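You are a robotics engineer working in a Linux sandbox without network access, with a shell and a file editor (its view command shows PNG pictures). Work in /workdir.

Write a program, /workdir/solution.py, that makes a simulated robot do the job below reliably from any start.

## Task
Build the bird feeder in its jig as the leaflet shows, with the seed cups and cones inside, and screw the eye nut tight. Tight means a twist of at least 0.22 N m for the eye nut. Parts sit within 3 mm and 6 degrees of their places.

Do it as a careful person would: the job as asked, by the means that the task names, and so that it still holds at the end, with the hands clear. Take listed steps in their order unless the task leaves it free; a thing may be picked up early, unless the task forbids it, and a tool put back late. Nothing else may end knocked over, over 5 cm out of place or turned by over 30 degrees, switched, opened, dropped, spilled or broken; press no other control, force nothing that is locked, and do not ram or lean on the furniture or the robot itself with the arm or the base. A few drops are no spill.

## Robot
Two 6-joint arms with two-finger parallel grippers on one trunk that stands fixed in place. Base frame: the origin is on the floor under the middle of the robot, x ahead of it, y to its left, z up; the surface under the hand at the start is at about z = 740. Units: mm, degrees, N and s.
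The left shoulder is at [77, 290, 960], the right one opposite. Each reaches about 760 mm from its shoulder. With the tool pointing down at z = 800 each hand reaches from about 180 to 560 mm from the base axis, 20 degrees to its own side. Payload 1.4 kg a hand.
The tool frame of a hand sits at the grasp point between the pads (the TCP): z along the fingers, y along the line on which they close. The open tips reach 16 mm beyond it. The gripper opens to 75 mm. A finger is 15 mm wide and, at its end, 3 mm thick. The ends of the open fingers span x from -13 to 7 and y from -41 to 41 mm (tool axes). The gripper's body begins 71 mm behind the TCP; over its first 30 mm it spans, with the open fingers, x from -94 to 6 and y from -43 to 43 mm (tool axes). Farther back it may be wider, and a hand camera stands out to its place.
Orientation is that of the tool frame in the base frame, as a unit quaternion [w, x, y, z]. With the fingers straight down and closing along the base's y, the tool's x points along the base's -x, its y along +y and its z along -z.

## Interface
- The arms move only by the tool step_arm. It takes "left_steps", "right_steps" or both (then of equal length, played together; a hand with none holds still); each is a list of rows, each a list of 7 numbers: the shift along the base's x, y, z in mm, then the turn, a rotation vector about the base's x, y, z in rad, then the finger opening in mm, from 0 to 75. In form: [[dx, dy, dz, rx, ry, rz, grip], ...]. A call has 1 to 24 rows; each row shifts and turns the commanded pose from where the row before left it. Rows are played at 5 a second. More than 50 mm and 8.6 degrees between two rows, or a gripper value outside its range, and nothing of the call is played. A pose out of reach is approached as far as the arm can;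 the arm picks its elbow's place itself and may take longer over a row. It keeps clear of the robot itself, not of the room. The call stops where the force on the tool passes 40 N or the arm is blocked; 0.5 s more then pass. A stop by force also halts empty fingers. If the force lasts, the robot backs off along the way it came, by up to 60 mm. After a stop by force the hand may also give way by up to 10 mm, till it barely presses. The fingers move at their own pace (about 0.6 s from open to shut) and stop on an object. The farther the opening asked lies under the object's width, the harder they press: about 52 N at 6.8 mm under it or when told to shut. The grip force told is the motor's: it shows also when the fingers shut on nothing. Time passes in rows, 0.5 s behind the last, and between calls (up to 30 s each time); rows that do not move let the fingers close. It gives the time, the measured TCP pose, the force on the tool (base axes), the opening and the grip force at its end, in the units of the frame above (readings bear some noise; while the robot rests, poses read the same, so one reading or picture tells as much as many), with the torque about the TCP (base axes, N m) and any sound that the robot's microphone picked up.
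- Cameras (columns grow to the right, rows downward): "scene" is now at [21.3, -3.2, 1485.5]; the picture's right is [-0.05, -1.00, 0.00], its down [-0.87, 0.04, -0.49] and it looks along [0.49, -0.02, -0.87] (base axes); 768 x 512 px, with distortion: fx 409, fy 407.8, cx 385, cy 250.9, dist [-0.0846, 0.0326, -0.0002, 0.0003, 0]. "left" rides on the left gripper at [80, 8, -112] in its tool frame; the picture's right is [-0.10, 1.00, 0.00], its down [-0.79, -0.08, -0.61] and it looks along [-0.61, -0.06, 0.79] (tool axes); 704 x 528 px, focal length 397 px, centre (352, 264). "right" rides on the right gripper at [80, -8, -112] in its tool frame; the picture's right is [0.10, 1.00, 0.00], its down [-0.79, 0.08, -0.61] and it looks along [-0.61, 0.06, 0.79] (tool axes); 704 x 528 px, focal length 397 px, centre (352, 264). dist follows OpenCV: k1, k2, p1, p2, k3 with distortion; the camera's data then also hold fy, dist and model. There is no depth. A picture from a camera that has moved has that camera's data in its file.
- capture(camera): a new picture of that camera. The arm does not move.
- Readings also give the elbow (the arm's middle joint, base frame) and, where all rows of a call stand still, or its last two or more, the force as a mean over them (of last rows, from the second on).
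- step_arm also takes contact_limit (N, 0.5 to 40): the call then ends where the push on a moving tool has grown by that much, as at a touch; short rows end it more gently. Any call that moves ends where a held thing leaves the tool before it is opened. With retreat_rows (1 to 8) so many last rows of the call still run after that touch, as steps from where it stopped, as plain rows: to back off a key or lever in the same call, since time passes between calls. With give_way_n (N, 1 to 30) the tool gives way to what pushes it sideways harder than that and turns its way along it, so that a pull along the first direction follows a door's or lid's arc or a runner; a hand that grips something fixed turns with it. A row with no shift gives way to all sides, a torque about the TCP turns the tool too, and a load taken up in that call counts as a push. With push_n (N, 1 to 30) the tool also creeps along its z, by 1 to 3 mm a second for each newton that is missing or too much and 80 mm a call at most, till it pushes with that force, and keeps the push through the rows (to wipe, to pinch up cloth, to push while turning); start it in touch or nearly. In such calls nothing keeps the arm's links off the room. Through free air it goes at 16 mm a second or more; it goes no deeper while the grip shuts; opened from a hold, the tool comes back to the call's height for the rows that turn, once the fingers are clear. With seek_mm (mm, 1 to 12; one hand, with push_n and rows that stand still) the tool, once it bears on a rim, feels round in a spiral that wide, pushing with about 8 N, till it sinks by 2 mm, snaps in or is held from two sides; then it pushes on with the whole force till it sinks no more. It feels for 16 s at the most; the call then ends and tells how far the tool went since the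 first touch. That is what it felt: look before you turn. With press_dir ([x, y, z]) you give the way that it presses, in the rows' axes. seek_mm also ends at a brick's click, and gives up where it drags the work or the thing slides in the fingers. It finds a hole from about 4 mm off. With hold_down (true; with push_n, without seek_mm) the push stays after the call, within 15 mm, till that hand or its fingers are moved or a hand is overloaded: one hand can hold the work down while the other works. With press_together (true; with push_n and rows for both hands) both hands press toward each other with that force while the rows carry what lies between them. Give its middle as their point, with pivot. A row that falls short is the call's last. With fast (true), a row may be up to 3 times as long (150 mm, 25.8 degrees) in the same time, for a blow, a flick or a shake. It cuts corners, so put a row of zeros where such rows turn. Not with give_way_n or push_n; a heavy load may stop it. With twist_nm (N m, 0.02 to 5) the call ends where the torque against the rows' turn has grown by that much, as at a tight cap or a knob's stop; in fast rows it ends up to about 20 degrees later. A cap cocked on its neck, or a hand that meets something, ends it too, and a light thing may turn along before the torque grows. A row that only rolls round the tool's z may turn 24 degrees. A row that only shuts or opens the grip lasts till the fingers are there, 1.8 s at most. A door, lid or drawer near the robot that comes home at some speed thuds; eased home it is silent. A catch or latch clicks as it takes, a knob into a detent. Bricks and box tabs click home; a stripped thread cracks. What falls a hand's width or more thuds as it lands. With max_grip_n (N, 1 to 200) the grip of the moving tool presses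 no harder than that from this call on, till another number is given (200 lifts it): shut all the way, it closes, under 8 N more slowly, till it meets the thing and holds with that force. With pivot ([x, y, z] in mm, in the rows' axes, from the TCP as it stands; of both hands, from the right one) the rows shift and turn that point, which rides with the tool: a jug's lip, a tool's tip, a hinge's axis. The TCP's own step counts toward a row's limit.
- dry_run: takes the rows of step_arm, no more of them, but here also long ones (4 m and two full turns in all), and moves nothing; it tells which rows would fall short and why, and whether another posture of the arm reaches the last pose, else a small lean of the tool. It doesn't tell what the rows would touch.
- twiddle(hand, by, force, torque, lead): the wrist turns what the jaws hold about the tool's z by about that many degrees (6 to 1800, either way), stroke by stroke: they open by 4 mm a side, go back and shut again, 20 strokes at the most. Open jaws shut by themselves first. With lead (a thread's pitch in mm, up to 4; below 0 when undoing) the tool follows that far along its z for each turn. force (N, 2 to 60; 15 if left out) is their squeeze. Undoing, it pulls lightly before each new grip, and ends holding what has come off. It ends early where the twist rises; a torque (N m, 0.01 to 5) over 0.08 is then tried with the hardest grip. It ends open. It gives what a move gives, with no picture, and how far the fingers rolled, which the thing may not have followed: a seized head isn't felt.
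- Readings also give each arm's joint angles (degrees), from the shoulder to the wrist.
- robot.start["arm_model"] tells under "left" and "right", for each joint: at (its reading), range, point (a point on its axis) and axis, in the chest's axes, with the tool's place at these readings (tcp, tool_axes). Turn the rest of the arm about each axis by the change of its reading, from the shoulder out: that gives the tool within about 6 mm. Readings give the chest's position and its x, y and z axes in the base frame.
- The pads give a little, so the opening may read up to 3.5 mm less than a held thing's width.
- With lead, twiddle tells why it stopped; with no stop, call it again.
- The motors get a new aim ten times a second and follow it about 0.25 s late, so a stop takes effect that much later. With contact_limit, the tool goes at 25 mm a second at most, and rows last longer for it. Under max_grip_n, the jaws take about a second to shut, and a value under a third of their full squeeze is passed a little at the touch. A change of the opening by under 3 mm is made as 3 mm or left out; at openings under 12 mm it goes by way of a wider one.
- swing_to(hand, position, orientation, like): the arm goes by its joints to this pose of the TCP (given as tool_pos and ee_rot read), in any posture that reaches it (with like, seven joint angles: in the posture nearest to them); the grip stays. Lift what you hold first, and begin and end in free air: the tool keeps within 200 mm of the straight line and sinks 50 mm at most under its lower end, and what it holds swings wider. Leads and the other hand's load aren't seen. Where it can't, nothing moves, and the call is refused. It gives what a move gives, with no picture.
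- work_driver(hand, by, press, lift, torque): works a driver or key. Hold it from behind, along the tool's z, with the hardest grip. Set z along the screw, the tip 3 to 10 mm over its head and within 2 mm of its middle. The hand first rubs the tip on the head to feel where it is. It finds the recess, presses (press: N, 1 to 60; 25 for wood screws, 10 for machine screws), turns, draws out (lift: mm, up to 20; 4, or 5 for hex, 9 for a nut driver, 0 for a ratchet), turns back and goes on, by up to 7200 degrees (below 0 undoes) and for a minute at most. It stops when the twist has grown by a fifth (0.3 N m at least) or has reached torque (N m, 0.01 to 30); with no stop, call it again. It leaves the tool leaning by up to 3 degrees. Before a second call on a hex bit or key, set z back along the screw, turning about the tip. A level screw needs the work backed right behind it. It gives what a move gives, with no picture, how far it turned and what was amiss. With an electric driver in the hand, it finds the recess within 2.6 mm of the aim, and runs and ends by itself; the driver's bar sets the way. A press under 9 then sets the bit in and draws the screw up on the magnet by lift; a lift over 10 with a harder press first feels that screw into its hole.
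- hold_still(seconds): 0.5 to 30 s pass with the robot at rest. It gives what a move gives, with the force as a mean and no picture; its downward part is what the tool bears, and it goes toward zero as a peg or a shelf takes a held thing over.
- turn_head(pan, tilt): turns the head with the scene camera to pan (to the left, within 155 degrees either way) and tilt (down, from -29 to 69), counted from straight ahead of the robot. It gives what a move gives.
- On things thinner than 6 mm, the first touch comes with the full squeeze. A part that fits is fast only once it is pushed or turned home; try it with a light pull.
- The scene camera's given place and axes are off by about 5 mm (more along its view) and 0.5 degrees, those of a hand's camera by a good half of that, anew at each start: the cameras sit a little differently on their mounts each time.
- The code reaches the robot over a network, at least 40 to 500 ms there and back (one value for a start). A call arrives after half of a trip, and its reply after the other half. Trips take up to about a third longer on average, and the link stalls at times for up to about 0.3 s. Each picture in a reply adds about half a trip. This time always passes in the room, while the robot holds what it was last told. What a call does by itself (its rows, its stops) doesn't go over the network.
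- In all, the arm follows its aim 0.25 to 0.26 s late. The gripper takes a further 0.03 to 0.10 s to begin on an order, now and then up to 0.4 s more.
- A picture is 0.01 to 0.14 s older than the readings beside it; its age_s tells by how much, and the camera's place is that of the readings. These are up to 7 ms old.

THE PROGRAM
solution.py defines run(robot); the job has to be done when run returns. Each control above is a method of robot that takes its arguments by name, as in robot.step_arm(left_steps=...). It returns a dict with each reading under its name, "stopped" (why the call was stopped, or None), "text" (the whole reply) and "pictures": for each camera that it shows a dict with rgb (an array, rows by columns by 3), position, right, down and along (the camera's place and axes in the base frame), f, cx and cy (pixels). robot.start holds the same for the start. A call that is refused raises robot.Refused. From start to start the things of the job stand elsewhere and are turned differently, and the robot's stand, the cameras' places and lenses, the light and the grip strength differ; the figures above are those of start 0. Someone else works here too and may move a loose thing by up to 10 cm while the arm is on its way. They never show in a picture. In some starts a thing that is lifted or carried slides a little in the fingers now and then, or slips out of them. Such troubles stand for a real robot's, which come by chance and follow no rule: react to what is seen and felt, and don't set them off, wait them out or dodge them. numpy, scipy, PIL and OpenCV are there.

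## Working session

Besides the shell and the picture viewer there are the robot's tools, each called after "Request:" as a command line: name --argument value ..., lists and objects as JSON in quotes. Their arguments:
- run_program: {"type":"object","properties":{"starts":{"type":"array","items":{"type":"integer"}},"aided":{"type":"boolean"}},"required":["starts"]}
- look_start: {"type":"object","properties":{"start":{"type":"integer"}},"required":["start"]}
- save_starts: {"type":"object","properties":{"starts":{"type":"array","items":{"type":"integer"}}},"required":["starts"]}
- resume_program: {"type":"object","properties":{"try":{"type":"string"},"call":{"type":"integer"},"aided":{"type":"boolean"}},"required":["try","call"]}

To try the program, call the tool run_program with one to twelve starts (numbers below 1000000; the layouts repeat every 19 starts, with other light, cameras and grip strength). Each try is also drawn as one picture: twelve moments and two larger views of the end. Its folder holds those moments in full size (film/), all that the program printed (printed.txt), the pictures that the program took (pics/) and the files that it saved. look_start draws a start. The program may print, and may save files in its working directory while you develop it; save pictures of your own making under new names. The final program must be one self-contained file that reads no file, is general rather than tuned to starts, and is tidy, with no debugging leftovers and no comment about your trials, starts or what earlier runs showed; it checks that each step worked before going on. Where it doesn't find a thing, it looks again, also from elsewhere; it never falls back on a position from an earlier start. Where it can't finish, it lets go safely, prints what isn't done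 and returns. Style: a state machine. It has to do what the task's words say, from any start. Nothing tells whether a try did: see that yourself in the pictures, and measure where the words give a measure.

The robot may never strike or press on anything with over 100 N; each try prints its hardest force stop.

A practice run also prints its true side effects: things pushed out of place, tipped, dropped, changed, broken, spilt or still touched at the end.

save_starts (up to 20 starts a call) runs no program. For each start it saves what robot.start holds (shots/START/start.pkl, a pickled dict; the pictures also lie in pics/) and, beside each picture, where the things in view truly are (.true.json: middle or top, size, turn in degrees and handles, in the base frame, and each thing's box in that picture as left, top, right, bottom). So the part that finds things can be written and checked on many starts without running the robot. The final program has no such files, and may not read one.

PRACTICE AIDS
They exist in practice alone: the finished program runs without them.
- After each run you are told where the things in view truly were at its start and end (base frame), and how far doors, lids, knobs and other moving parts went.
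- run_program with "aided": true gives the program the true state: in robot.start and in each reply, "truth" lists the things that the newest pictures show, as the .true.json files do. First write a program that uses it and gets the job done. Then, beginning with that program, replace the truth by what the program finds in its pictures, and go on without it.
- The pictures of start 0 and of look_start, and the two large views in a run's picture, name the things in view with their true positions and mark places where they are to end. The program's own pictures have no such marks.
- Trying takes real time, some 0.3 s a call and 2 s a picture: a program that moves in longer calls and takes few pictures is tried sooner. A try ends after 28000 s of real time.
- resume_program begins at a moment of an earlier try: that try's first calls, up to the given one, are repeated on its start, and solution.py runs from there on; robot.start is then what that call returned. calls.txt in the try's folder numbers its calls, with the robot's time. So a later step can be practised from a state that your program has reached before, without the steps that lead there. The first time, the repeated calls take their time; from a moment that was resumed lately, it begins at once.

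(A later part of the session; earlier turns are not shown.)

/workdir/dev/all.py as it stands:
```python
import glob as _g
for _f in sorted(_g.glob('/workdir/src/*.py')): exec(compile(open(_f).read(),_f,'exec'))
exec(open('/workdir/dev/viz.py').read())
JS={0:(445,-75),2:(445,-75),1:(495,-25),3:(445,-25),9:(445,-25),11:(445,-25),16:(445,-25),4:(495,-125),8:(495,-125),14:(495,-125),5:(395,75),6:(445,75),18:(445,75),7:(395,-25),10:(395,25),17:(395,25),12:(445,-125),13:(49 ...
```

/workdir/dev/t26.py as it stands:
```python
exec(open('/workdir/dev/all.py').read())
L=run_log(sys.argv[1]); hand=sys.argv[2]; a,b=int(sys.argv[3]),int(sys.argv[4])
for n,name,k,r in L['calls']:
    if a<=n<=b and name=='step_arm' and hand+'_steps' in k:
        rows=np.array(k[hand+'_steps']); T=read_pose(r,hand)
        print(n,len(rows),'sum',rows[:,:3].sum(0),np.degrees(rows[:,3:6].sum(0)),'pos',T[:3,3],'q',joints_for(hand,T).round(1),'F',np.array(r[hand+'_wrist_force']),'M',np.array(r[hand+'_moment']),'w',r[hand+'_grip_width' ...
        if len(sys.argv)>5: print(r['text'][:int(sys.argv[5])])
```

View /workdir/pics/z.png

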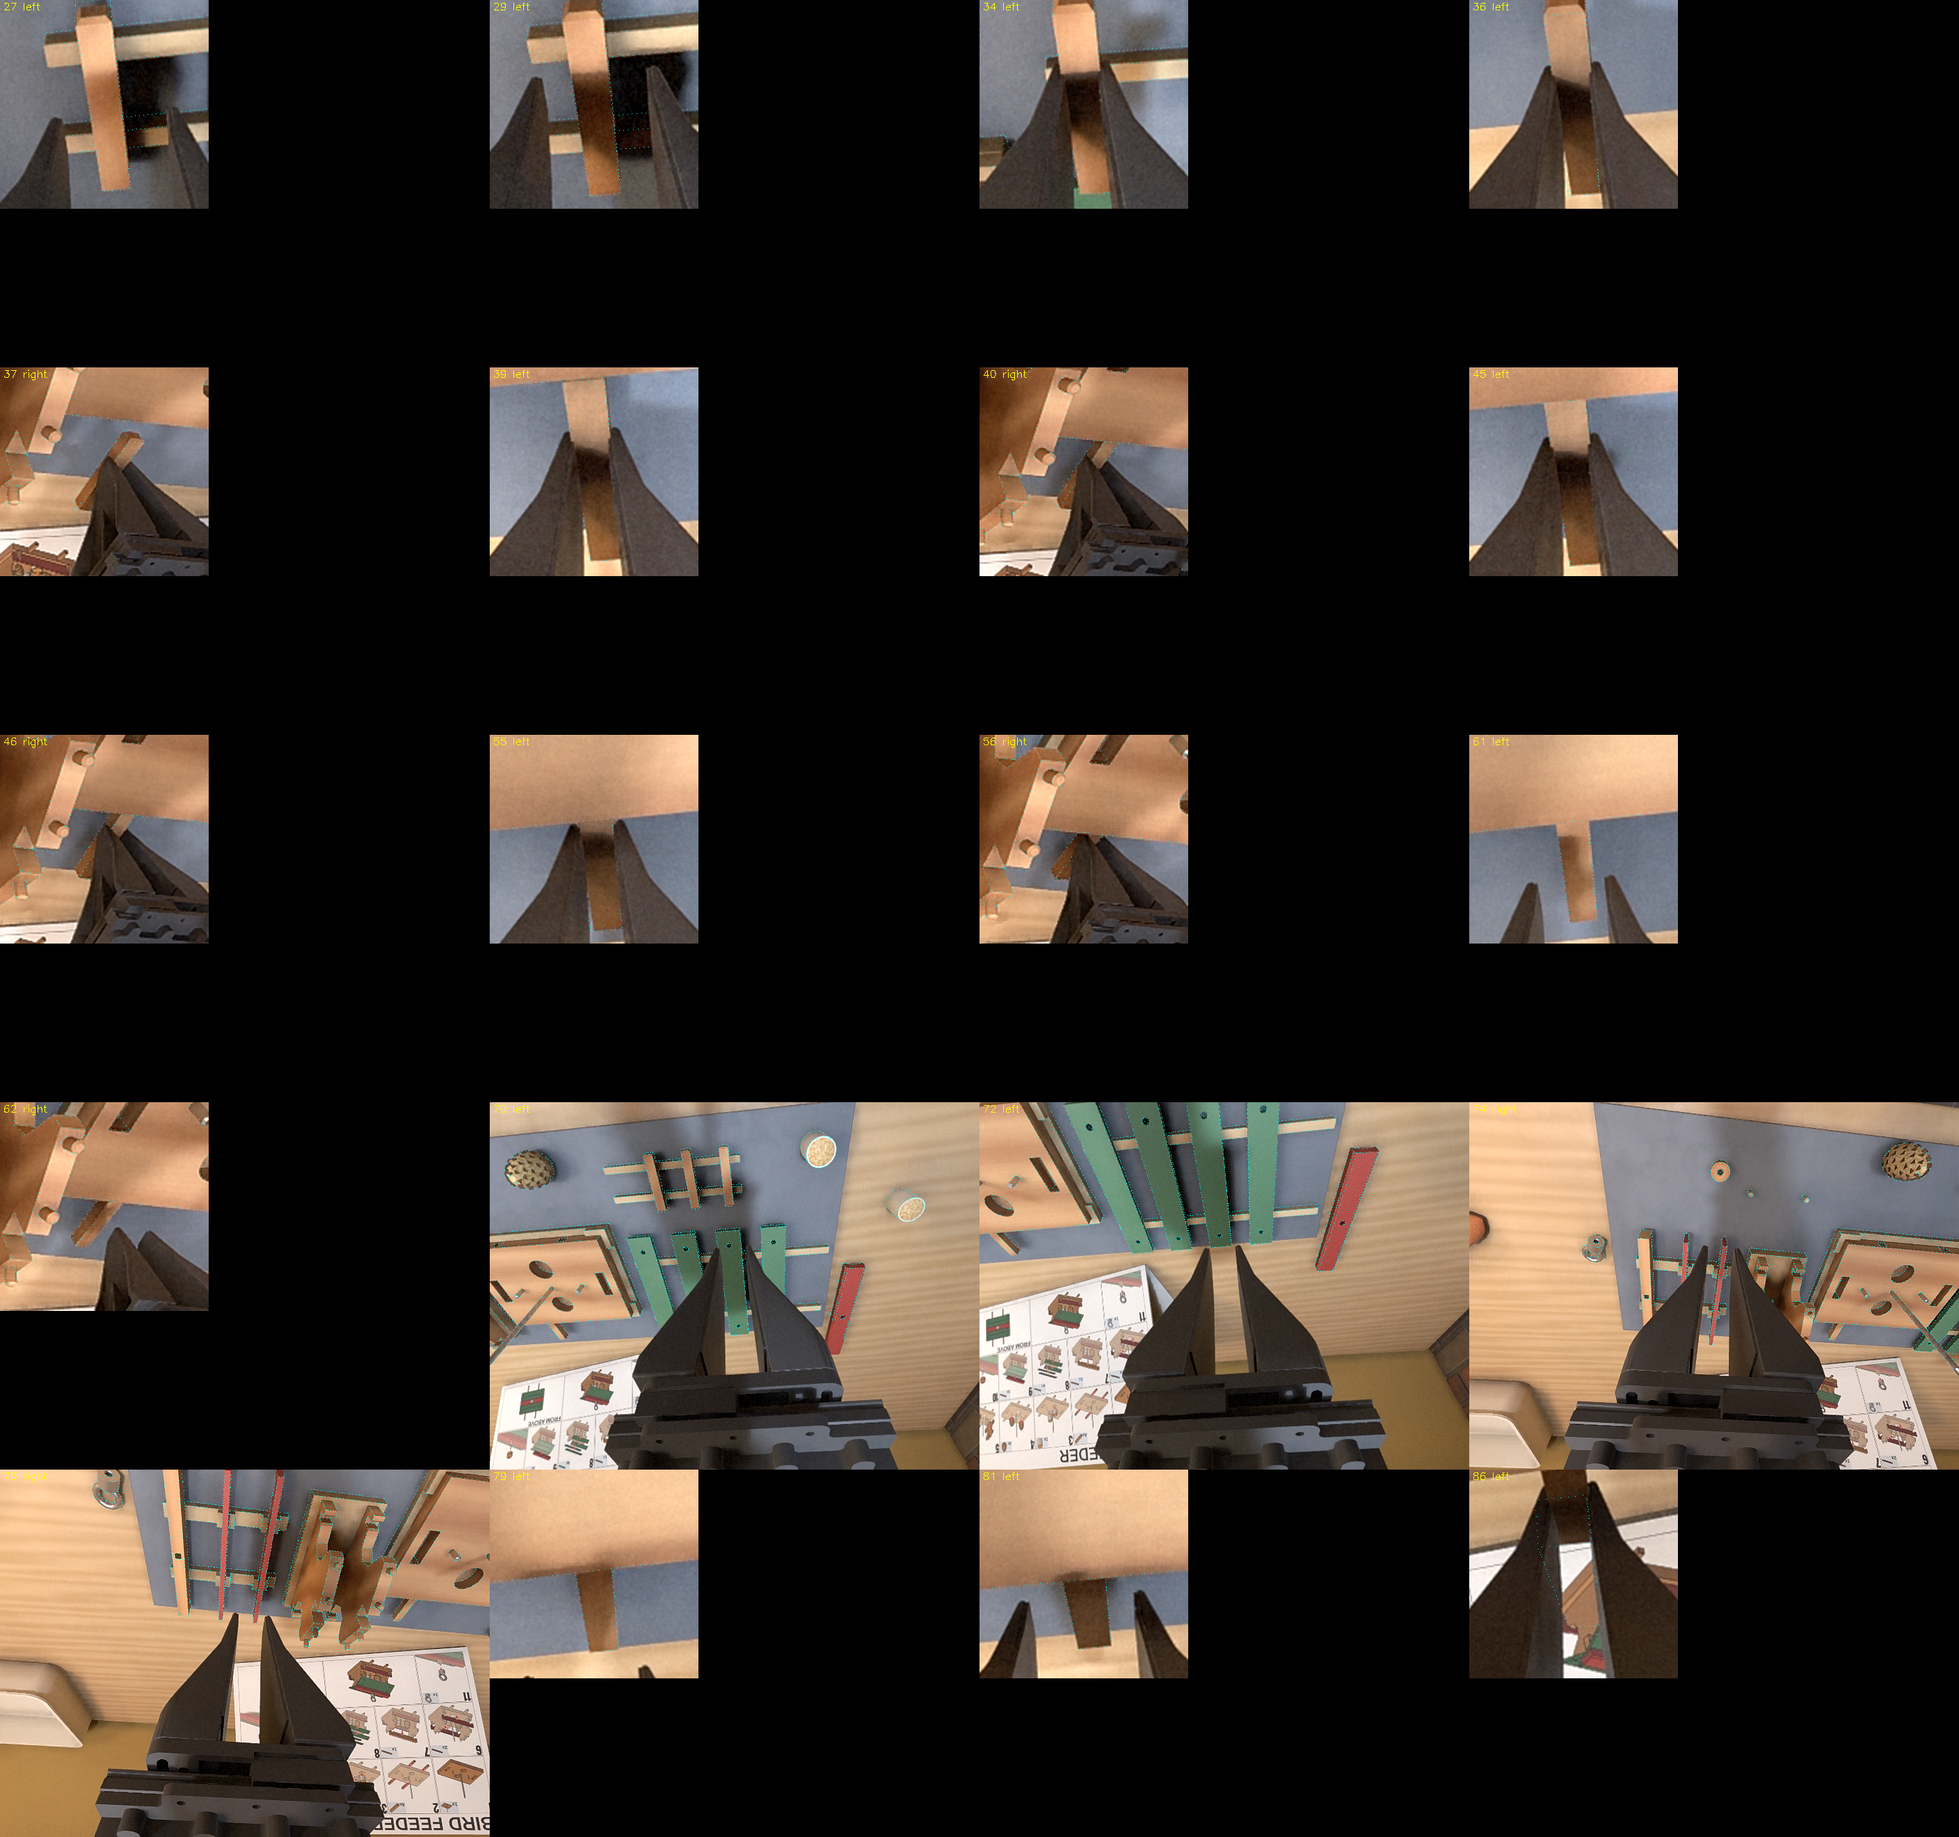

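```bash
cd /workdir; python3 dev/t26.py runs/022_start81 left 41 86 | cut -c1-200; cat runs/022_start94/printed.txt | head -14 | cut -c1-250
```

```text
41 12 sum [-4.27 -1.76  3.55] [-0.53 -0.13 -1.48] pos [491.7  26.9 786. ] q [30.8 69.7 39.  64.1 92.5 28.9] F [-2.8  1.6  0.4] M [-0.01  0.01  0.04] w 9.0 {}
42 12 sum [-0.94  0.59 -0.97] [0.09 0.16 0.11] pos [489.2  28.1 782.8] q [30.8 69.5 40.1 63.8 92.5 28.9] F [-1.3  1.3  0.3] M [ 0.   -0.04 -0.03] w 9.0 {}
43 12 sum [0.37 0.   0.7 ] [-0.05 -0.07  0.1 ] pos [487.3  28.9 781.5] q [30.8 69.6 40.3 64.  92.6 29.1] F [ 4.6 -1.8  0.5] M [0.01 0.03 0.02] w 9.0 {}
44 18 sum [-6.2  -0.46  1.36] [-0.25 -0.21  0.08] pos [485.1  26.9 785. ] q [31.2 66.4 45.7 60.3 92.8 29.5] F [ 4.9 -1.6  3.5] M [ 0.    0.11 -0.02] w 9.0 {}
47 17 sum [-7.85 -2.03  0.31] [ 0.27  1.6  -0.29] pos [476.4  25.5 785.3] q [31.7 67.3 44.1 63.2 92.5 29.8] F [ 2.8 -2.4  2.4] M [0.01 0.06 0.  ] w 9.0 {}
48 12 sum [ 0.01  0.03 -0.32] [0.02 0.03 0.05] pos [476.6  26.3 784.9] q [31.6 67.1 44.5 62.9 92.3 29.6] F [ 3.5 -2.8  2.9] M [0.02 0.07 0.01] w 9.0 {}
49 13 sum [-13.05   1.57   0.16] [ 0.01  3.18 -0.15] pos [468.1  25.6 785. ] q [31.7 67.  44.9 64.1 91.1 29.6] F [ 4.7 -0.7  0.7] M [0.03 0.01 0.03] w 9.0 {}
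50 12 sum [ 6.08 -1.45 -0.19] [-0.02 -3.16  0.23] pos [470.3  25.6 786.3] q [32.  64.8 48.8 60.8 92.3 30.1] F [-3.4  2.4 -1.1] M [ 0.01 -0.03 -0.01] w 9.0 {}
51 2 sum [ 2.68 -0.56  2.12] [-0.17 -0.46  0.14] pos [471.5  25.6 788.4] q [32.  64.9 48.1 61.3 92.4 30. ] F [ 1.5 -0.5 -0.3] M [-0.01 -0.02  0.01] w 9.0 {}
52 1 sum [0. 0. 0.] [0. 0. 0.] pos [471.6  25.6 788.3] q [32.  64.7 48.4 61.  92.5 30.1] F [0.4 0.2 0.8] M [ 0.02 -0.01  0.03] w 18.0 {}
53 14 sum [ 6.38 -0.    2.01] [-0.06 -0.21  0.18] pos [475.9  26.3 788.2] q [31.7 66.3 45.4 62.6 92.5 29.9] F [ 2.7 -1.6  0.1] M [-0.02 -0.01 -0.01] w 18.0 {}
54 1 sum [0. 0. 0.] [0. 0. 0.] pos [475.9  26.4 788.1] q [31.6 66.  45.9 62.2 92.4 29.9] F [ 3.  -2.6  0.5] M [ 0.06  0.02 -0.04] w 8.7 {}
57 14 sum [-5.6   1.13 -0.12] [ 0.91 -2.84  0.47] pos [472.6  25.4 789.2] q [32.7 61.5 54.1 56.2 95.  30.9] F [ 2.7 -1.2  0.6] M [-0.01 -0.01  0.01] w 8.7 {}
58 2 sum [ 1.92 -1.68  1.07] [-0.15 -0.41 -0.18] pos [473.2  25.  790.5] q [32.7 61.8 53.3 56.9 95.  30.9] F [-4.6  3.6 -1.9] M [ 0.   -0.08 -0.03] w 8.7 {}
59 1 sum [0. 0. 0.] [0. 0. 0.] pos [472.8  24.5 790.9] q [32.8 61.9 53.1 57.1 95.1 30.9] F [ 1.2 -0.4  0.1] M [0.01 0.02 0.  ] w 17.7 {}
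60 6 sum [-4.09 -1.97 34.71] [-0.12  0.15  0.37] pos [469.7  22.9 821.5] q [33.1 59.2 51.3 61.3 95.  31.2] F [ 0.6  0.6 -1.4] M [ 0.    0.   -0.07] w 17.7 {}
63 1 sum [0. 0. 0.] [0. 0. 0.] pos [470.2  22.9 823.4] q [33.1 59.2 50.7 61.8 95.  31.2] F [ 0.3  0.2 -0.5] M [ 0.    0.   -0.02] w 13.8 {}
64 1 sum [0. 0. 0.] [0. 0. 0.] pos [470.2  22.9 823.6] q [33.1 59.2 50.7 61.9 95.  31.2] F [ 0.3  0.8 -0.5] M [-0.04  0.01 -0.04] w 13.8 {}
66 20 sum [-197.38  416.76  186.93] [-1.    7.92 -0.63] pos [ 274.4  440.1 1011.8] q [-29.2   4.   93.   81.9  88.4 -30.5] F [1.9 0.3 0.7] M [0.06 0.03 0.01] w 13.8 {}
69 7 sum [-19.78 -85.03 -31.91] [0.92 0.53 0.82] pos [251.7 353.6 979.7] q [-13.3  -7.4 111.4  75.2  88.9 -14.8] F [ 1.5 -0.1  0.2] M [ 0.01 -0.01 -0.04] w 13.8 {}
71 7 sum [108.07  -2.98   1.67] [ -0.7  -12.76  -0.22] pos [358.9 352.4 982.2] q [-10.2   4.2  98.9  64.   86.6 -11.4] F [-1.2  0.3 -0.7] M [0.01 0.05 0.  ] w 13.8 {}
77 17 sum [ 119.45 -328.58 -165.91] [  0.48 -14.83  -0.59] pos [479.3  21.3 816. ] q [ 36.2  44.8  81.6  29.4 105.4  30.6] F [-2.5  2.3 -0.3] M [-0.04  0.03  0.  ] w 13.8 {}
78 1 sum [0. 0. 0.] [0. 0. 0.] pos [479.3  21.3 815.9] q [ 36.2  44.7  81.7  29.2 105.3  30.5] F [-0.3  0.   0.2] M [ 0.    0.05 -0.03] w 27.6 {}
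80 9 sum [ 10.31   1.12 -32.44] [-0.83  0.24 -0.48] pos [489.9  25.2 783.8] q [ 35.   49.2  81.5  24.8 104.8  30.2] F [-2.9  1.5  0.2] M [0.01 0.02 0.02] w 27.6 {'contact_limit': 15}
82 14 sum [-0.82  2.47 -5.71] [0.08 1.01 0.28] pos [490.6  25.9 777.6] q [ 34.6  50.1  81.2  24.5 103.9  29.9] F [-0.6  1.3  0. ] M [-0.02  0.01 -0.01] w 27.6 {}
83 2 sum [ 2.26 -1.3   1.06] [-0.07 -0.39 -0.01] pos [492.5  23.5 780. ] q [ 34.6  50.1  80.7  24.5 103.8  29.8] F [-0.2  1.5  0.8] M [-0.01 -0.01 -0.01] w 27.6 {}
84 1 sum [0. 0. 0.] [0. 0. 0.] pos [492.6  24.6 779.4] q [ 34.6  50.1  80.9  24.3 104.   29.8] F [-0.7  0.9  2.4] M [-0.01  0.1  -0.03] w 8.7 {'max_grip_n': 200}
85 10 sum [27.96 -0.8  35.24] [-0.24 -0.29 -0.68] pos [517.8  23.6 807.6] q [ 32.7  52.5  69.3  33.5 102.2  28.3] F [ 0.7 -0.3 -3.6] M [-0.13 -0.25  0.02] w 8.7 {}
      look l#18 d12.3/2.2
      look l#20 d1.5/0.2
      look r#22 d13.3/6.6
      look r#24 d3.6/0.4
   survey [('board', 6.6, 31, 451, -33, 15), ('pacer', 5.1, 1, -437, -31, 1), ('e nut', 3.8, -23, -392, -16, 105), ('cone', 3.5, -147, -65, -31, 1), (' beam', 3.5, 40, -358, -7, 0), ('d cup', 3.2, -145, 322, -30, 1), ('cone', 2.5, -209, -339, -38, 2)
   == take perch [-128  142  -17] for 0 call 24 cost 13.9 left g [ 1.8 -0.  15. ] z [ 0.1  0.  -1. ] [-0.  -0.1 -1. ] stop 0 sl 28 RELAY 11s
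      look l#27 d2.3/0.5 | [-1.  -0.   0.1 -0.1  0.7 -0.1] s0.80
      look l#29 d0.9/0.3 | [-0.3  0.   0.3 -0.1  0.3  0.1] s0.82
   shut [ 0.1 -1.1 -1.4  0.  -0.1 -0.2] 9.0 10 [ 0.2 -0.3 -0.8]
      look l#34 d0.8/0.2 | [ 1.4 -1.1 -0.6 -0.3  2.4 -0.9] s0.81
   -- set_down perch [-127  142   15] for 0 call 34 cost 13.3 left g [-4.2  0.1 13.8] z [ 0.1 -0.  -1. ] [ 0.  -0.1 -1. ] stop 0 sl 34 RELAY 5s
      look l#38 d3.3/1.2 | [-1.9  2.7 -5.4  0.8  0.4 -0.1] s0.76
      look l#40 d1.3/0.1 | [-1.2  0.  -0.6  0.1  0.  -0. ] s0.76
      look l#46 d2.1/0.5 | [-0.3  1.   0.1  3.3  0.5  0.8] s0.88
```

```bash
cd /workdir; grep -v "look [lr]#[0-9]* d[0-9./]*$" runs/022_start79/printed.txt | cut -c1-170 | head -230
```

```text
   survey [(' beam', 5.5, 21, -402, -20, 7), ('board', 5.4, 73, 453, -33, 3), ('d cup', 5.4, 1, 484, -38, 2), ('d cup', 3.8, -145, 50, -29, 1), ('cone', 3.7, -90, -133, -
   == take perch [-128  142  -17] for 0 call 24 cost 6.6 right g [ 13.5  -0.  -13.3] z [ 0.3  0.  -0.9] [ 0.3  0.  -0.9] stop 0 sl 34  2s
      look r#27 d10.5/1.8 | [-0.2 -0.2  2.2  0.9  0.4  0.1] s0.79
      look r#29 d0.9/0.2 | [-0.   0.1 -1.4 -0.1  2.   0.2] s0.85
   shut [ 0.4  1.2  1.1  0.2  0.  -0.1] 8.9 10 [-1.9 -2.  -0.5]
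      look r#34 d3.2/0.5 | [-0.8 -2.5 -1.7  0.2 -0.1  0.1] s0.82
   -- fit perch [-127  141   16] for 0 call 34 cost 1.1 right g [15.   0.3 12.8] z [ 0.3  0.  -1. ] [ 0.3 -0.  -0.9] stop 0 sl 32  0s
      look r#37 d3.6/0.8 l#38 d3.4/0.6 | [ 2.8  2.8  4.6  0.7 -3.6  0.2] s0.70
      look r#40 d1.5/0.2 l#41 d1.3/0.2 | [-0.4  1.   0.1 -0.5  0.4 -0.1] s0.77
   hover [  2.8   0.2 -26.5] tilt [-0.  -0.6 -0.2] F [-1.9 -0.7  0.6]
   hover [  0.4   0.3 -25.1] tilt [-0.1 -0.3  0. ] F [-3.1 -2.4  0.7]
   down  [ -0.6   0.2 -18.4] tilt [-0.1 -0.2 -0.1] F [-0.3 -0.3 -1.2]
      look r#45 d0.6/0.6 l#46 d1.6/0.1 | [-0.1 -0.7  0.5  0.1  1.9 -0.9] s0.86
   seen  [  0.9   0.1 -18.4] tilt [-0.9  1.7 -0.2] F [-0.3 -0.3 -1.2]
   push 0 [-1.4  0.1 -4.4] tilt [-0.   0.2 -0.1] F [-1.9 -1.  -0.7]
   push 0 [-2.1 -0.   2.7] tilt [0.3 0.  0. ] F [4.3 1.3 3.9]
      look r#52 d1.7/0.3 l#53 d0.6/0.2 | [ 1.1 -0.6  1.6 -0.3  2.1  0.1] s0.92
   END   [ 0.4 -0.7  1.8] tilt [0.4 2.1 0.3] F [ 0.  -0.8 -0.4]
A perch is in.
   == take perch [-128  184  -17] for 1 call 54 cost 13.8 left g [  1.8   0.  -15. ] z [ 0.1  0.  -1. ] [ 0.  -0.1 -1. ] stop 0 sl 24 RELAY 9s
      look l#58 d2.0/0.3 | [-1.   0.   0.2 -0.2  0.7  0. ] s0.83
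      look l#60 d0.2/0.3 | [-0.5  0.   0.6 -0.3  0.4 -0.1] s0.82
   shut [ 0.2  0.2  0.1  0.1 -0.1  0.2] 8.9 10 [-0.1 -0.4 -0.1]
      look l#65 d0.8/0.1 | [ 3.9 -0.1 -0.6 -1.   6.1 -0.5] s0.79
   -- set_down perch [-125  183   15] for 1 call 65 cost 13.5 left g [-7.5 -0.1 14. ] z [ 0.1 -0.  -1. ] [ 0.1  0.2 -1. ] stop 0 sl 18 RELAY 5s
      look l#67 d3.1/0.8 | [ 1.3 -5.6  0.3  2.8 -1.8 -0.6] s0.83
      look l#69 d0.6/0.1 | [-0.1 -0.6  0.   0.   0.   0.6] s0.88
      look l#75 d0.5/0.3 | [-0.4 -0.7  1.3 -2.7  1.6  0.3] s0.92
   == take perch [-162  374  -24] for 1 call 76 cost 5.5 left g [  2.1  -0.  -13.8] z [ 0.2  0.3 -0.9] [ 0.4  0.  -0.9] stop 0 sl 40  5s
      look l#79 d1.2/0.3 | [-0.5 -0.7  0.8 -0.  -1.1 -0.1] s0.92
      look l#81 d1.4/0.3 | [ 0.4  0.3 -0.8  0.1 -1.6 -0.1] s0.89
   shut [-0.9 -1.5 -2.4  0.3 -0.3 -0.1] 9.2 10 [-1.   0.   8.5]
      look l#86 d1.1/0.2 | [ 1.1  0.5  4.7 -1.2  0.1  0.4] s0.80
   -- fit perch [-166  377   30] for 1 call 86 cost 2.2 left g [0.2 0.  7.7] z [ 0.2  0.3 -0.9] [ 0.4  0.  -0.9] stop 0 sl 43  0s
      look l#89 d4.5/0.7 r#90 d2.9/1.3 | [-3.5  0.1 -2.1 -0.8  0.4 -0.9] s0.82
      look l#92 d2.3/0.2 r#93 d0.4/0.2 | [-0.   2.3 -0.5 -0.2 -1.1  0.4] s0.80
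   hover [  1.6  -0.9 -25.3] tilt [-0.1 -0.2  0.2] F [-3.9  3.1  1.1]
   hover [ -0.7   0.8 -25.2] tilt [0.1 0.  0.2] F [-2.7  2.4 -0.2]
   down  [  1.4  -0.6 -18.8] tilt [ 0.1 -0.5  0. ] F [-3.6  2.4  0.3]
      look l#97 d1.3/0.3 r#98 d0.5/0.2 | [ 0.2  1.  -0.9  0.1 -0.2  0.3] s0.82
   seen  [  0.4   0.3 -18.9] tilt [ 0.4 -0.7 -0.1] F [-3.6  2.4  0.3]
   push 0 [ 1.3 -0.3 -7.2] tilt [-0.  -0.6 -0.1] F [ 2.6 -1.9  4.8]
   push 0 [ 1.7 -0.6 -1.9] tilt [-0.  -0.9  0.1] F [-2.3  1.4 -0.9]
   push 0 [ 1.5  0.5 -0.6] tilt [-0.  -0.5  0.1] F [-3.2  2.8  0.1]
      look l#105 d2.5/0.3 r#106 d0.5/0.2 | [-0.9 -0.7 -3.3 -0.2  2.   0.3] s0.93
   END   [-0.2 -0.  -0. ] tilt [0.4 1.2 0.3] F [ 3.7 -2.3 -0.2]
A perch is in.
   == take cone [-131  -52  -30] for 2 call 107 cost 1.9 left g [-1.3  0.  26. ] z [ 0.  0. -1.] [ 0.  0. -1.] stop 0 sl 29 BLOCKER 5s
      look l#111 d3.1/0.7 | [-1.4  1.2  0.7  2.2  2.9  0.1] s0.63
      look l#113 d1.7/0.4 | [-0.1 -0.2 -0.6 -0.6  0.8  0.1] s0.51
   shut [-2.   7.6 -6.5 -0.5 -0.3 -0.2] 33.7 36 [ 0.1 -1.2  0.1]
      look l#118 d3.9/0.4 | [ 1.3 -2.4 -1.5 -1.8 -3.7 -0.1] s0.54
   -- set_down cone [-137  -48   -1] for 2 call 118 cost 10.8 left g [-5.   4.5 17.9] z [-0.  0. -1.] [-0.  -0.1 -1. ] stop 0 sl 28 BLOCKER 1s
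      look l#121 d2.5/0.5 | [ 3.3 -1.   0.4  0.8 -0.8 -0. ] s0.54
      look l#123 d0.9/0.3 | [ 1.3 -1.4 -2.8  2.   5.9  0.1] s0.56
      look l#129 d1.5/0.6 | [ 1.  -1.3 -1.1  1.8  1.7 -0. ] s0.62
   == take perch [-128  226  -17] for 2 call 130 cost 4.9 left g [20.1 -0.  13.8] z [ 0.2  0.  -1. ] [ 0.2  0.  -1. ] stop 0 sl 38  1s
      look l#133 d1.0/0.4 | [ 0.6 -0.  -0.3 -0.6  1.8 -0.1] s0.87
      look l#135 d0.3/0.3 | [-0.5  0.   0.5 -0.6  0.6 -0.1] s0.90
   shut [-5.5 -3.6 -2.1  0.5 -0.6  0.1] 8.9 10 [ 0.7 -0.3  0.6]
      look l#140 d0.6/0.1 | [ 0.4  0.4  0.1  0.5 -1.9  0.2] s0.89
   -- fit perch [-129  231   14] for 2 call 140 cost 0.3 left g [-25.4   0.1  11.1] z [ 0.1 -0.  -1. ] [ 0.1 -0.  -1. ] stop 0 sl 38  0s
      look l#143 d3.4/0.8 r#144 d2.7/0.8 | [-0.1  2.8 -2.2  0.1 -2.4 -0. ] s0.70
      look l#146 d1.2/0.4 r#147 d0.9/0.1 | [-0.5  0.5 -0.6  0.8  0.8 -0.1] s0.70
   hover [  0.9   1.1 -25.9] tilt [0.1 0.  0. ] F [-1.6  1.6 -0.3]
   hover [  0.7   0.2 -25.3] tilt [0.1 0.1 0.1] F [-0.1  0.  -1.1]
   down  [ -0.6  -1.  -17.4] tilt [-0.2  0.  -0.5] F [ 1.3 -1.4  2.1]
      look l#151 d1.7/0.2 r#152 d0.8/0.2 | [-0.   1.  -1.3 -0.6 -1.1 -0.2] s0.73
   seen  [  0.1  -0.1 -17.4] tilt [ 0.1 -1.  -1.1] F [ 1.3 -1.4  2.1]
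   push 0 [-0.6 -1.  -5.4] tilt [-0.1  0.2 -0.3] F [ 1.1 -1.2  1.3]
   push 0 [-1.3 -1.2  1.3] tilt [-0.1  0.  -0.2] F [-2.2  3.3  0.4]
      look l#158 d3.1/0.4 r#159 d0.9/0.2 | [-1.7  1.3 -2.3 -0.2 -2.2  0.1] s0.83
   END   [-0.4  0.1 -0.8] tilt [-0.2 -2.1 -0.4] F [-0.7  0.8 -1.1]
A perch is in.
   == take seed cup [-145   50  -29] for 3 call 160 cost 2.6 right g [-1.9  0.  31. ] z [ 0. -0. -1.] [ 0.  0. -1.] stop 0 sl 42 BLOCKER 4s
      look r#164 d3.5/0.6 | [ 0.4 -0.4 -1.   0.5 -0.2  0. ] s0.90
      look r#166 d1.3/0.4 | [-0.1  0.1 -0.5  0.3  0.5 -0. ] s0.84
   shut [-0.9  0.1 -2.6 -0.1 -0.5  0.1] 29.0 30 [-1.9 -1.3  0.5]
      look r#171 d1.8/0.2 | [ 0.8 -0.6 -1.7 -0.6 -0.7 -0.1] s0.84
   -- set_down seed cup [-146   48   -4] for 3 call 171 cost 2.1 right g [ 4.6  0.1 28.9] z [-0. -0. -1.] [-0.  0. -1.] stop 0 sl 32 BLOCKER 1s
      look r#173 d2.9/0.8 | [ 3.2  2.5  2.3  0.4 -0.5 -0.1] s0.85
      look r#175 d1.0/0.2 | [ 0.6  1.2  0.7  0.3 -0.1 -0.1] s0.86
      look r#181 d0.5/0.3 | [ 0.4 -0.4  1.2 -0.2 -1.2  0. ] s0.86
   == take perch [-128  268  -17] for 3 call 182 cost 5.4 left g [14.1 -0.  13.8] z [ 0.2  0.  -1. ] [ 0.2  0.  -1. ] stop 0 sl 51  1s
      look l#185 d0.9/0.3 | [ 0.5 -0.  -0.3 -0.2  1.7 -0.1] s0.88
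      look l#187 d0.7/0.2 | [-0.5  0.1  0.7 -0.4  0.7 -0.1] s0.88
   shut [-5.5 -2.1 -1.   0.3 -0.6  0.1] 8.9 10 [ 1.2 -0.7  0.1]
      look l#192 d0.8/0.1 | [ 0.7 -0.6 -0.2  0.  -0.1 -0.1] s0.88
   -- fit perch [-128  270   14] for 3 call 192 cost 0.4 left g [-20.4   0.1  11.7] z [ 0.1 -0.  -1. ] [ 0.2 -0.  -1. ] stop 0 sl 51  0s
      look l#195 d1.9/0.5 r#196 d2.2/0.6 | [-0.6  2.5 -0.8  0.5 -1.7  0.3] s0.66
      look l#198 d0.8/0.3 r#199 d0.2/0.1 | [-1.3 -0.1 -0.3  0.7 -0.4 -0.2] s0.66
   hover [ -0.2   0.2 -25.5] tilt [-0.1  0.   0.1] F [ 0.7 -0.3  0.6]
   down  [ -0.1  -0.7 -16.3] tilt [-0.1 -0.3 -0.3] F [ 1.5 -1.9  3.7]
      look l#202 d1.1/0.1 r#203 d0.2/0.1 | [ 1.4  0.8 -0.4 -0.4 -0.4  0.1] s0.75
   seen  [  0.   0. -15.] tilt [-0.2 -0.7 -0.7] F [ 1.5 -1.9  3.7]
   push 0 [-0.6 -0.6 -1. ] tilt [-0.1 -0.  -0.2] F [-1.4  1.6  0.7]
      look l#208 d1.8/0.3 r#209 d0.2/0.1 | [-1.   0.2 -1.2 -0.2 -2.2  0.2] s0.78
   END   [-0.4  0.2 -2.2] tilt [-0.3 -2.2 -0.4] F [ 0.   0.5 -0.1]
A perch is in.
   == take seed cup [-161 -285  -30] for 4 call 210 cost 2.9 right g [ 0.5  0.  36. ] z [-0.2 -0.  -1. ] [-0.1  0.2 -1. ] stop 0 sl 20  2s
      look r#213 d2.7/0.8 | [-0.5 -0.   1.1  0.   0.2 -0. ] s0.90
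      look r#215 d0.8/0.4 | [ 0.2 -0.1 -0.3  0.2  0.   0. ] s0.87
   shut [-5.7  1.3 -6.2 -0.1 -1.2 -0.2] 29.0 30 [2.  0.2 2.4]
      look r#220 d1.1/0.1 | [ 1.   0.7 -0.4  0.1 -0.  -0.1] s0.89
   -- fit seed cup [-162 -287   -2] for 4 call 220 cost 5.4 right g [ 6.3  0.  31.7] z [-0.2 -0.  -1. ] [-0.1  0.2 -1. ] stop 7 sl 19  0s
      look r#225 d1.3/0.4 l#226 d1.1/0.6 | [-0.5  0.8  2.1  0.  -0.2 -0.1] s0.73
      look r#228 d1.2/0.2 l#229 d0.9/0.1 | [ 0.3  0.2 -1.4  0.   0.4 -0.1] s0.76
   hover [  0.9  -1.  -13.2] tilt [-0.2  0.2  0. ] F [1.5 1.5 0.7]
   hover [  1.3  -0.6 -15.8] tilt [-0.   0.4 -0.1] F [ 1.8  0.6 -0.9]
   hover [  1.3   0.3 -17.3] tilt [ 0.   0.2 -0.1] F [ 1.8  1.6 -0.2]
   down  [ -1.4   2.  -13. ] tilt [-0.8 -0.2  0. ] F [-3.4 -1.9  2.5]
      look r#234 d2.5/0.2 l#235 d1.6/0.1 | [ 0.2  1.3  2.4 -0.   0.  -0. ] s0.76
   seen  [ -1.6   3.4 -15.4] tilt [-0.8 -0.2  0. ] F [-3.4 -1.9  2.5]
      look r#237 d1.9/0.1 l#238 d0.9/0.1 | [ 0.1  1.5 -0.5 -0.1 -0.1 -0.1] s0.74
   hover [ -1.3   0.9 -17.7] tilt [-0.1 -0.2  0.1] F [ 1.1  0.  -0.4]
   down  [-0.3 -1.3 -7.4] tilt [0.1 0.  0.3] F [ 3.5  0.4 -0.1]
      look r#241 d0.7/0.1 l#242 d0.5/0.2 | [-0.7  2.9  0.5  2.9  0.  -0. ] s0.71
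   seen  [ 0.3  1.6 -7.9] tilt [-2.8  0.   0.3] F [ 3.5  0.4 -0.1]
      look r#246 d2.8/0.5 l#247 d0.2/0.2 | [  1.5  -1.7 -10.6  -4.4  -1.7  -0.1] s0.81
   END   [-1.2 -0.7 -0.1] tilt [ 1.8 -1.5 -0. ] F [ 2.5  1.5 -0.8]
A seed cup is in.
   == take seed cup [  1 484 -38] for 5 call 248 cost 2.7 left g [-0.5  0.  36. ] z [ 0.1 -0.1 -1. ] [ 0.1  0.1 -1. ] stop 0 sl 29  2s
      look l#252 d2.2/0.5 | [-4.3 -0.4 -0.5 -0.2  2.2  0.1] s0.90
      look l#254 d1.6/0.1 | [-0.3 -0.3 -0.4  0.2  0.1  0. ] s0.89
   shut [ 1.4 -0.2 -1.6  0.3 -0.1  0.2] 29.0 30 [-0.3  0.4  1.2]
      look l#259 d2.5/0.2 | [-1.2 -0.2 -0.6 -0.2  0.  -0.1] s0.86
   -- fit seed cup [ -5 484 -10] for 5 call 259 cost 2.3 left g [ 1.   0.2 35.3] z [ 0.  -0.1 -1. ] [ 0.1  0.1 -1. ] stop 0 sl 29  0s
      look l#263 d2.4/0.7 | [-0.1 -0.7 -1.8  0.2 -0.8 -0. ] s0.85
      look l#265 d1.3/0.5 | [ 0.3 -0.4 -0.3  0.2 -0.1 -0.1] s0.86
   hover [  0.5   1.1 -16.4] tilt [ 0. -0. -0.] F [-2.   2.3 -0.6]
   hover [ -0.3  -0.  -17.3] tilt [ 0.2 -0.2 -0. ] F [-1.1  1.6 -0.7]
   down  [ -0.3   1.6 -13.7] tilt [-0.7 -0.5  0.1] F [-2.4  1.8  4.2]
      look l#270 d1.9/0.2 | [ 1.8  1.1 -1.   0.2 -0.1 -0. ] s0.85
   hover [ -0.4  -0.7 -17.8] tilt [0.1 0.  0.5] F [-0.5 -0.9  0.3]
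   down  [ 1.  -0.3 -9.3] tilt [0.1 0.3 0.2] F [ 1.4 -2.6 -0.5]
      look l#273 d1.3/0.1 | [ 1.2  0.7 -0.5  0.6 -0.6 -0.1] s0.93
   seen  [-0.2  0.4 -8.9] tilt [-0.5 -0.3  0.3] F [ 1.4 -2.6 -0.5]
   push 0 [0.2 0.3 0.4] tilt [-0.1  0.   0.1] F [ 0.3 -0.7  1.7]
      look l#278 d1.7/0.2 | [ 0.4 -0.6  0.2 -0.3  0.3  0. ] s0.89
   END   [-0.2 -0.4 -0. ] tilt [ 0.2  0.3 -0. ] F [ 0.1  1.6 -0.2]
A seed cup is in.
   == take cone [ -90 -133  -31] for 6 call 279 cost 1.7 right g [-2.3  0.  25.7] z [-0.   0.2 -1. ] [ 0.1 -0.2 -1. ] stop 0 sl 23  1s
      look r#284 d3.2/0.9 | [-1.2  0.9 -3.8 -5.  -0.8 -0.1] s0.61
      look r#286 d2.9/0.1 | [-0.   0.4 -0.8 -0.6  0.1 -0. ] s0.61
   shut [ 0.5  2.3  0.7 -0.1  0.1 -0.2] 34.6 36 [-0.6  0.4  0. ]
      look r#291 d0.7/0.4 | [ 0.4 -0.4 -0.9  0.7 -0.2 -0. ] s0.55
   -- fit cone [ -88 -131    5] for 6 call 291 cost 0.6 right g [-0.1  2.4 27.6] z [ 0.   0.1 -1. ] [ 0.1 -0.1 -1. ] stop 0 sl 24  0s
      look r#296 d0.9/0.5 l#297 d2.3/0.8 | [-2.3  1.9  3.8  0.1 -0.  -0.1] s0.47
   -- fit cone [ -4 -43  62] for 6 call 297 cost 1.1 right g [-0.2  0.3 24.1] z [ 0.1 -0.1 -1. ] [ 0.1 -0.1 -1. ] stop 0 sl 24  0s
      look r#299 d1.6/0.2 l#300 d0.7/0.1 | [-0.1  1.7 -0.4  1.   1.7  0. ] s0.49
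      look r#302 d2.0/0.2 l#303 d0.6/0.1 | [ 1.1 -0.9 -2.1  1.   0.2 -0. ] s0.47
   hover [ -0.4  -0.4 -17.1] tilt [ 0.   0.1 -0.1] F [-0.5 -0.8 -2.1]
   down  [ -1.2   0.  -12.5] tilt [ 0.2 -0.2 -0.1] F [-2.5 -2.5 -0.6]
      look r#306 d1.1/0.2 l#307 d0.8/0.1 | [ 0.9  1.2  0.7  0.4 -0.2 -0. ] s0.48
   seen  [ -2.2   1.3 -13.2] tilt [-0.2 -0.4 -0. ] F [-2.5 -2.5 -0.6]
   push 0 [-0.6 -1.8 -2. ] tilt [ 0.2 -0.2 -0.1] F [ 0.2 -0.5  2. ]
   push 0 [-0.5 -1.5 -1.6] tilt [ 0.3 -0.   0. ] F [ 0.9 -0.8  3.9]
   push 3 [-0.3 -1.6 -0.3] tilt [ 0.4 -0.2  0.3] F [ 2.5 -0.4  5.6]
      look r#315 d1.3/0.3 l#316 d1.2/0.1 | [ 0.   1.7 -1.8  0.1 -0.1  0. ] s0.57
   END   [-1.  -0.4  0.7] tilt [ 0.1 -0.4 -0. ] F [0.3 0.1 0. ]
A cone is in.
   == take cone [-161  377  -33] for 7 call 317 cost 1.7 left g [ 1.3  0.  26. ] z [-0.  0. -1.] [-0. -0. -1.] stop 0 sl 23  1s
      look l#321 d1.7/1.0 | [-0.4  3.3 -0.2  1.7  0.3 -0. ] s0.58
      look l#323 d1.2/0.4 | [ 0.3 -1.9 -0.1  0.3  0.1 -0. ] s0.57
   shut [ 0.8  0.5 -0.5  0.2 -0.  -0.1] 34.6 36 [-0.5  0.6 -0.4]
      look l#328 d0.5/0.4 | [ 2.1 -0.3 -3.4 -1.5 -2.  -0.1] s0.58
   -- fit cone [-159  378   -4] for 7 call 328 cost 0.3 left g [-1.1  0.4 31. ] z [-0.   0.1 -1. ] [-0.  0. -1.] stop 0 sl 21  0s
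      look l#332 d0.8/0.5 r#333 d3.7/0.9 | [-1.6 -0.3  6.8  0.3 -0.3 -0.1] s0.51
   -- fit cone [-4 45 46] for 7 call 333 cost 0.5 left g [ 1.1 -0.7 24.6] z [-0.  0. -1.] [-0.  0. -1.] stop 0 sl 23  0s
      look l#335 d3.1/0.2 r#336 d1.4/0.0 | [-2.9 -2.4  1.  -0.9  1.4 -0. ] s0.52
      look l#338 d2.0/0.2 r#339 d1.3/0.0 | [ 3.   1.7 -0.   1.3 -6.2  0. ] s0.52
   hover [ -2.5  -1.4 -19.9] tilt [ 0.  -0.5 -0. ] F [0.1 0.7 0.7]
   hover [ -1.3  -0.  -18.8] tilt [-0.  -0.1 -0. ] F [ 0.5 -0.2  0.4]
   hover [ -0.2   0.5 -17.3] tilt [ 0.  -0.  -0.1] F [-2.7  1.6 -0.1]
   down  [ 0.3  0.  -7.7] tilt [-0.2 -0.   0.1] F [ 3.4 -1.7 -0.6]
      look l#344 d1.0/0.2 r#345 d1.6/0.1 | [ 1.1  0.5 -0.6  0.2 -0.1  0.1] s0.53
   seen  [-0.8  0.5 -7.1] tilt [-0.4 -0.2 -0. ] F [ 3.4 -1.7 -0.6]
   push 0 [ 0.4 -0.  -0.6] tilt [ 0.3  0.  -0.1] F [-1.8  1.8  3. ]
      look l#350 d0.4/0.3 r#351 d1.5/0.1 | [ 0.2 -1.2 -1.  -1.   0.8 -0. ] s0.54
   END   [ 0.1 -1.   0.2] tilt [ 1.3  0.9 -0. ] F [ 3.6 -1.7 -0.1]
A cone is in.
   == take gable [  40 -150  -14] for 8 call 352 cost 1.0 right g [26.3  0.  79.1] z [ 0.3  0.  -0.9] [ 0.3  0.  -0.9] stop 0 sl 28  1s
      look r#355 d2.9/0.2 | [-0.4 -0.1  0.4  0.   0.   0.1] s0.75
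      look r#357 d1.3/0.1 | [ 0.9 -0.  -0.5  0.  -0.3  0. ] s0.76
   shut [ 0.1 -0.4  0.4  0.2 -0.2 -0.1] 11.2 12 [ 1.2 -0.2  1.2]
      look r#362 d0.8/0.4 | [-1.7 -1.4 -0.5 -0.2  0.7 -0.1] s0.64
   -- fit gable [  38 -150   27] for 8 call 362 cost 0.3 right g [-25.7   0.1  78.5] z [ 0.3  0.  -0.9] [ 0.3  0.  -0.9] stop 0 sl 30  0s
      look r#366 d3.9/0.6 l#367 d2.3/0.3 | [-0.5  2.1 -2.8 -0.3 -0.4  0.7] s0.66
      look r#369 d1.7/0.4 l#370 d1.4/0.1 | [-0.3 -1.7 -2.6 -0.6  0.4 -0.8] s0.70
   hover [ -1.3   2.5 -20.1  -1.3   2.5 -20.1] tilt [-0.4 -0.   0.1] F [ 0.  -1.3 -1.3]
   hover [  3.   -1.9 -16.7   3.   -1.8 -16.3] tilt [ 0.3  0.6 -0.1] F [ 1.6  3.1 -0.6]
   hover [ -2.2   2.5 -21.   -2.2   2.6 -21.1] tilt [-0.4 -0.2 -0. ] F [-3.4 -3.2 -1.1]
   down  [ 0.8  0.9 -9.   0.8  1.  -9. ] tilt [-0.4 -0.1 -0.1] F [3.1 3.2 0.6]
      look r#375 d0.8/0.3 l#376 d1.2/0.1 | [ 0.4 -1.1 -0.8 -0.1  0.1 -0.2] s0.72
   seen  [ 0.5 -0.2 -8.2  0.5 -0.3 -8.2] tilt [-0.3  0.   0.1] F [3.1 3.2 0.6]
   push 0 [ 0.2  0.7 -0.8  0.2  0.8 -0.9] tilt [-0.2 -0.2 -0.1] F [-3.7 -2.7 -1.2]
      look r#381 d1.5/0.5 l#382 d1.1/0.1 | [ 0.3 -0.3 -0.1 -0.2  0.1 -0.2] s0.71
   END   [ 0.4 -0.2 -0.7  0.4 -0.3 -0.7] tilt [0.  0.  0.1] F [-0.4 -1.  -1.3]
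A gable is in.
   == take gable [  40 -200  -14] for 9 call 383 cost 0.4 right g [ 2.5  0.  71.6] z [ 0.2  0.  -1. ] [ 0.2  0.  -1. ] stop 0 sl 34  0s
      look r#386 d1.9/0.5 | [ 0.3 -0.  -0.4  0.1 -0.2  0.1] s0.75
      look r#388 d1.2/0.4 | [-0.5  0.   0.4  0.   0.   0. ] s0.72
   shut [ 1.8  0.4  0.7 -0.1  0.3 -0.1] 11.6 12 [2.3 0.3 1.4]
      look r#393 d0.7/0.2 | [-0.   0.6 -1.4  0.7  0.5  0.2] s0.70
   -- fit gable [  38 -200   26] for 9 call 393 cost 0.3 right g [-1.3 -0.1 73.2] z [ 0.2 -0.  -1. ] [ 0.2 -0.  -1. ] stop 0 sl 34  0s
      look r#396 d1.0/0.4 l#397 d2.3/0.1 | [ 0.3 -0.9 -0.7 -0.5 -0.1 -0.4] s0.65
      look r#399 d1.3/0.1 l#400 d0.8/0.1 | [-0.2  0.7  1.4 -0.1 -0.1  0.3] s0.76
   hover [ -1.   -0.4 -19.4  -1.   -0.3 -19.6] tilt [ 0.1 -0.3 -0.1] F [-0.7  0.4 -1.4]
   down  [ -0.    0.4 -10.5  -0.    0.4 -10.5] tilt [-0.1 -0.   0. ] F [-3.1 -1.4 -0.9]
      look r#403 d0.5/0.1 l#404 d0.6/0.1 | [ 0.2 -0.3  0.3  0.   0.1 -0.2] s0.76
   seen  [ -0.1   0.3 -10.8  -0.1   0.1 -10.8] tilt [-0.1  0.   0.2] F [-3.1 -1.4 -0.9]
   push 0 [ 1.3  0.6 -0.4  1.3  0.7 -0.5] tilt [-0.1 -0.1 -0.1] F [3.3 1.1 6.5]
      look r#409 d0.8/0.3 l#410 d0.9/0.1 | [ 0.5 -1.1  0.  -0.3  0.4 -0.4] s0.79
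   END   [ 0.8 -0.5 -0.8  0.8 -0.7 -0.7] tilt [0.1 0.2 0.3] F [2.3 2.  0. ]
A gable is in.
   == take side rail [  40 -255   -7] for 10 call 411 cost 2.6 right g [18.3  0.   9.2] z [ 0.3  0.  -0.9] [-0.   0.3 -0.9] stop 0 sl 27  2s
      look r#414 d2.6/0.5 | [-0.1 -0.1  0.3  0.5  0.1 -0.1] s0.92
      look r#416 d1.8/0.1 | [ 1.4  0.1 -1.5 -0.5 -0.5 -0.1] s0.83
   shut [ 0.3  0.4 -0.1 -0.1  0.1 -0.2] 5.3 6 [ 0.9  1.3 -0.2]
      look r#421 d0.6/0.2 | [-6.1  0.1  5.8  1.8  2.5  0.3] s0.76
   -- fit side rail [  34 -255   31] for 10 call 421 cost 3.0 right g [-12.5   0.5   2.7] z [ 0.3 -0.  -0.9] [ 0.   0.4 -0.9] stop 0 sl 34  0s
      look r#424 d2.6/0.7 l#425 d0.7/0.7 | [ 2.4  6.3 -3.2  1.2  2.6 -0.6] s0.76
   -- fit side rail [ 65   6 129] for 10 call 425 cost 2.8 right g [-18.7  -0.2   5.9] z [ 0.   0.4 -0.9] [ 0.1  0.4 -0.9] stop 0 sl 38  0s
      look r#427 d1.7/0.3 l#428 d0.3/0.1 | [ 0.9 -1.4 -0.1 -0.2  1.8 -0.2] s0.73
      look r#430 d1.6/0.4 l#431 d0.5/0.0 | [ 2.8 -3.8 -1.1 -0.1 -6.7 -0. ] s0.79
   hover [ -1.1   1.1 -17.   -1.    1.1 -17.9] tilt [-0.3 -0.3 -0. ] F [ 1.5 -0.2  0.8]
   hover [  0.2  -0.4 -16.3  -0.1  -0.4 -16.5] tilt [-0.1 -0.   0.1] F [-3.6 -1.5 -0.1]
   hover [ -0.2  -0.9 -15.3  -0.   -0.9 -15. ] tilt [ 0.1 -0.  -0.1] F [-3.6 -1.  -0.1]
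   down  [ 1.1  0.9 -4.4  1.3  0.9 -4.8] tilt [-0.2  0.1 -0.1] F [ 1.   0.3 -1.4]
      look r#436 d1.8/0.3 l#437 d0.8/0.1 | [ 1.2 -0.7 -1.8 -0.3 -0.4  0.1] s0.81
```

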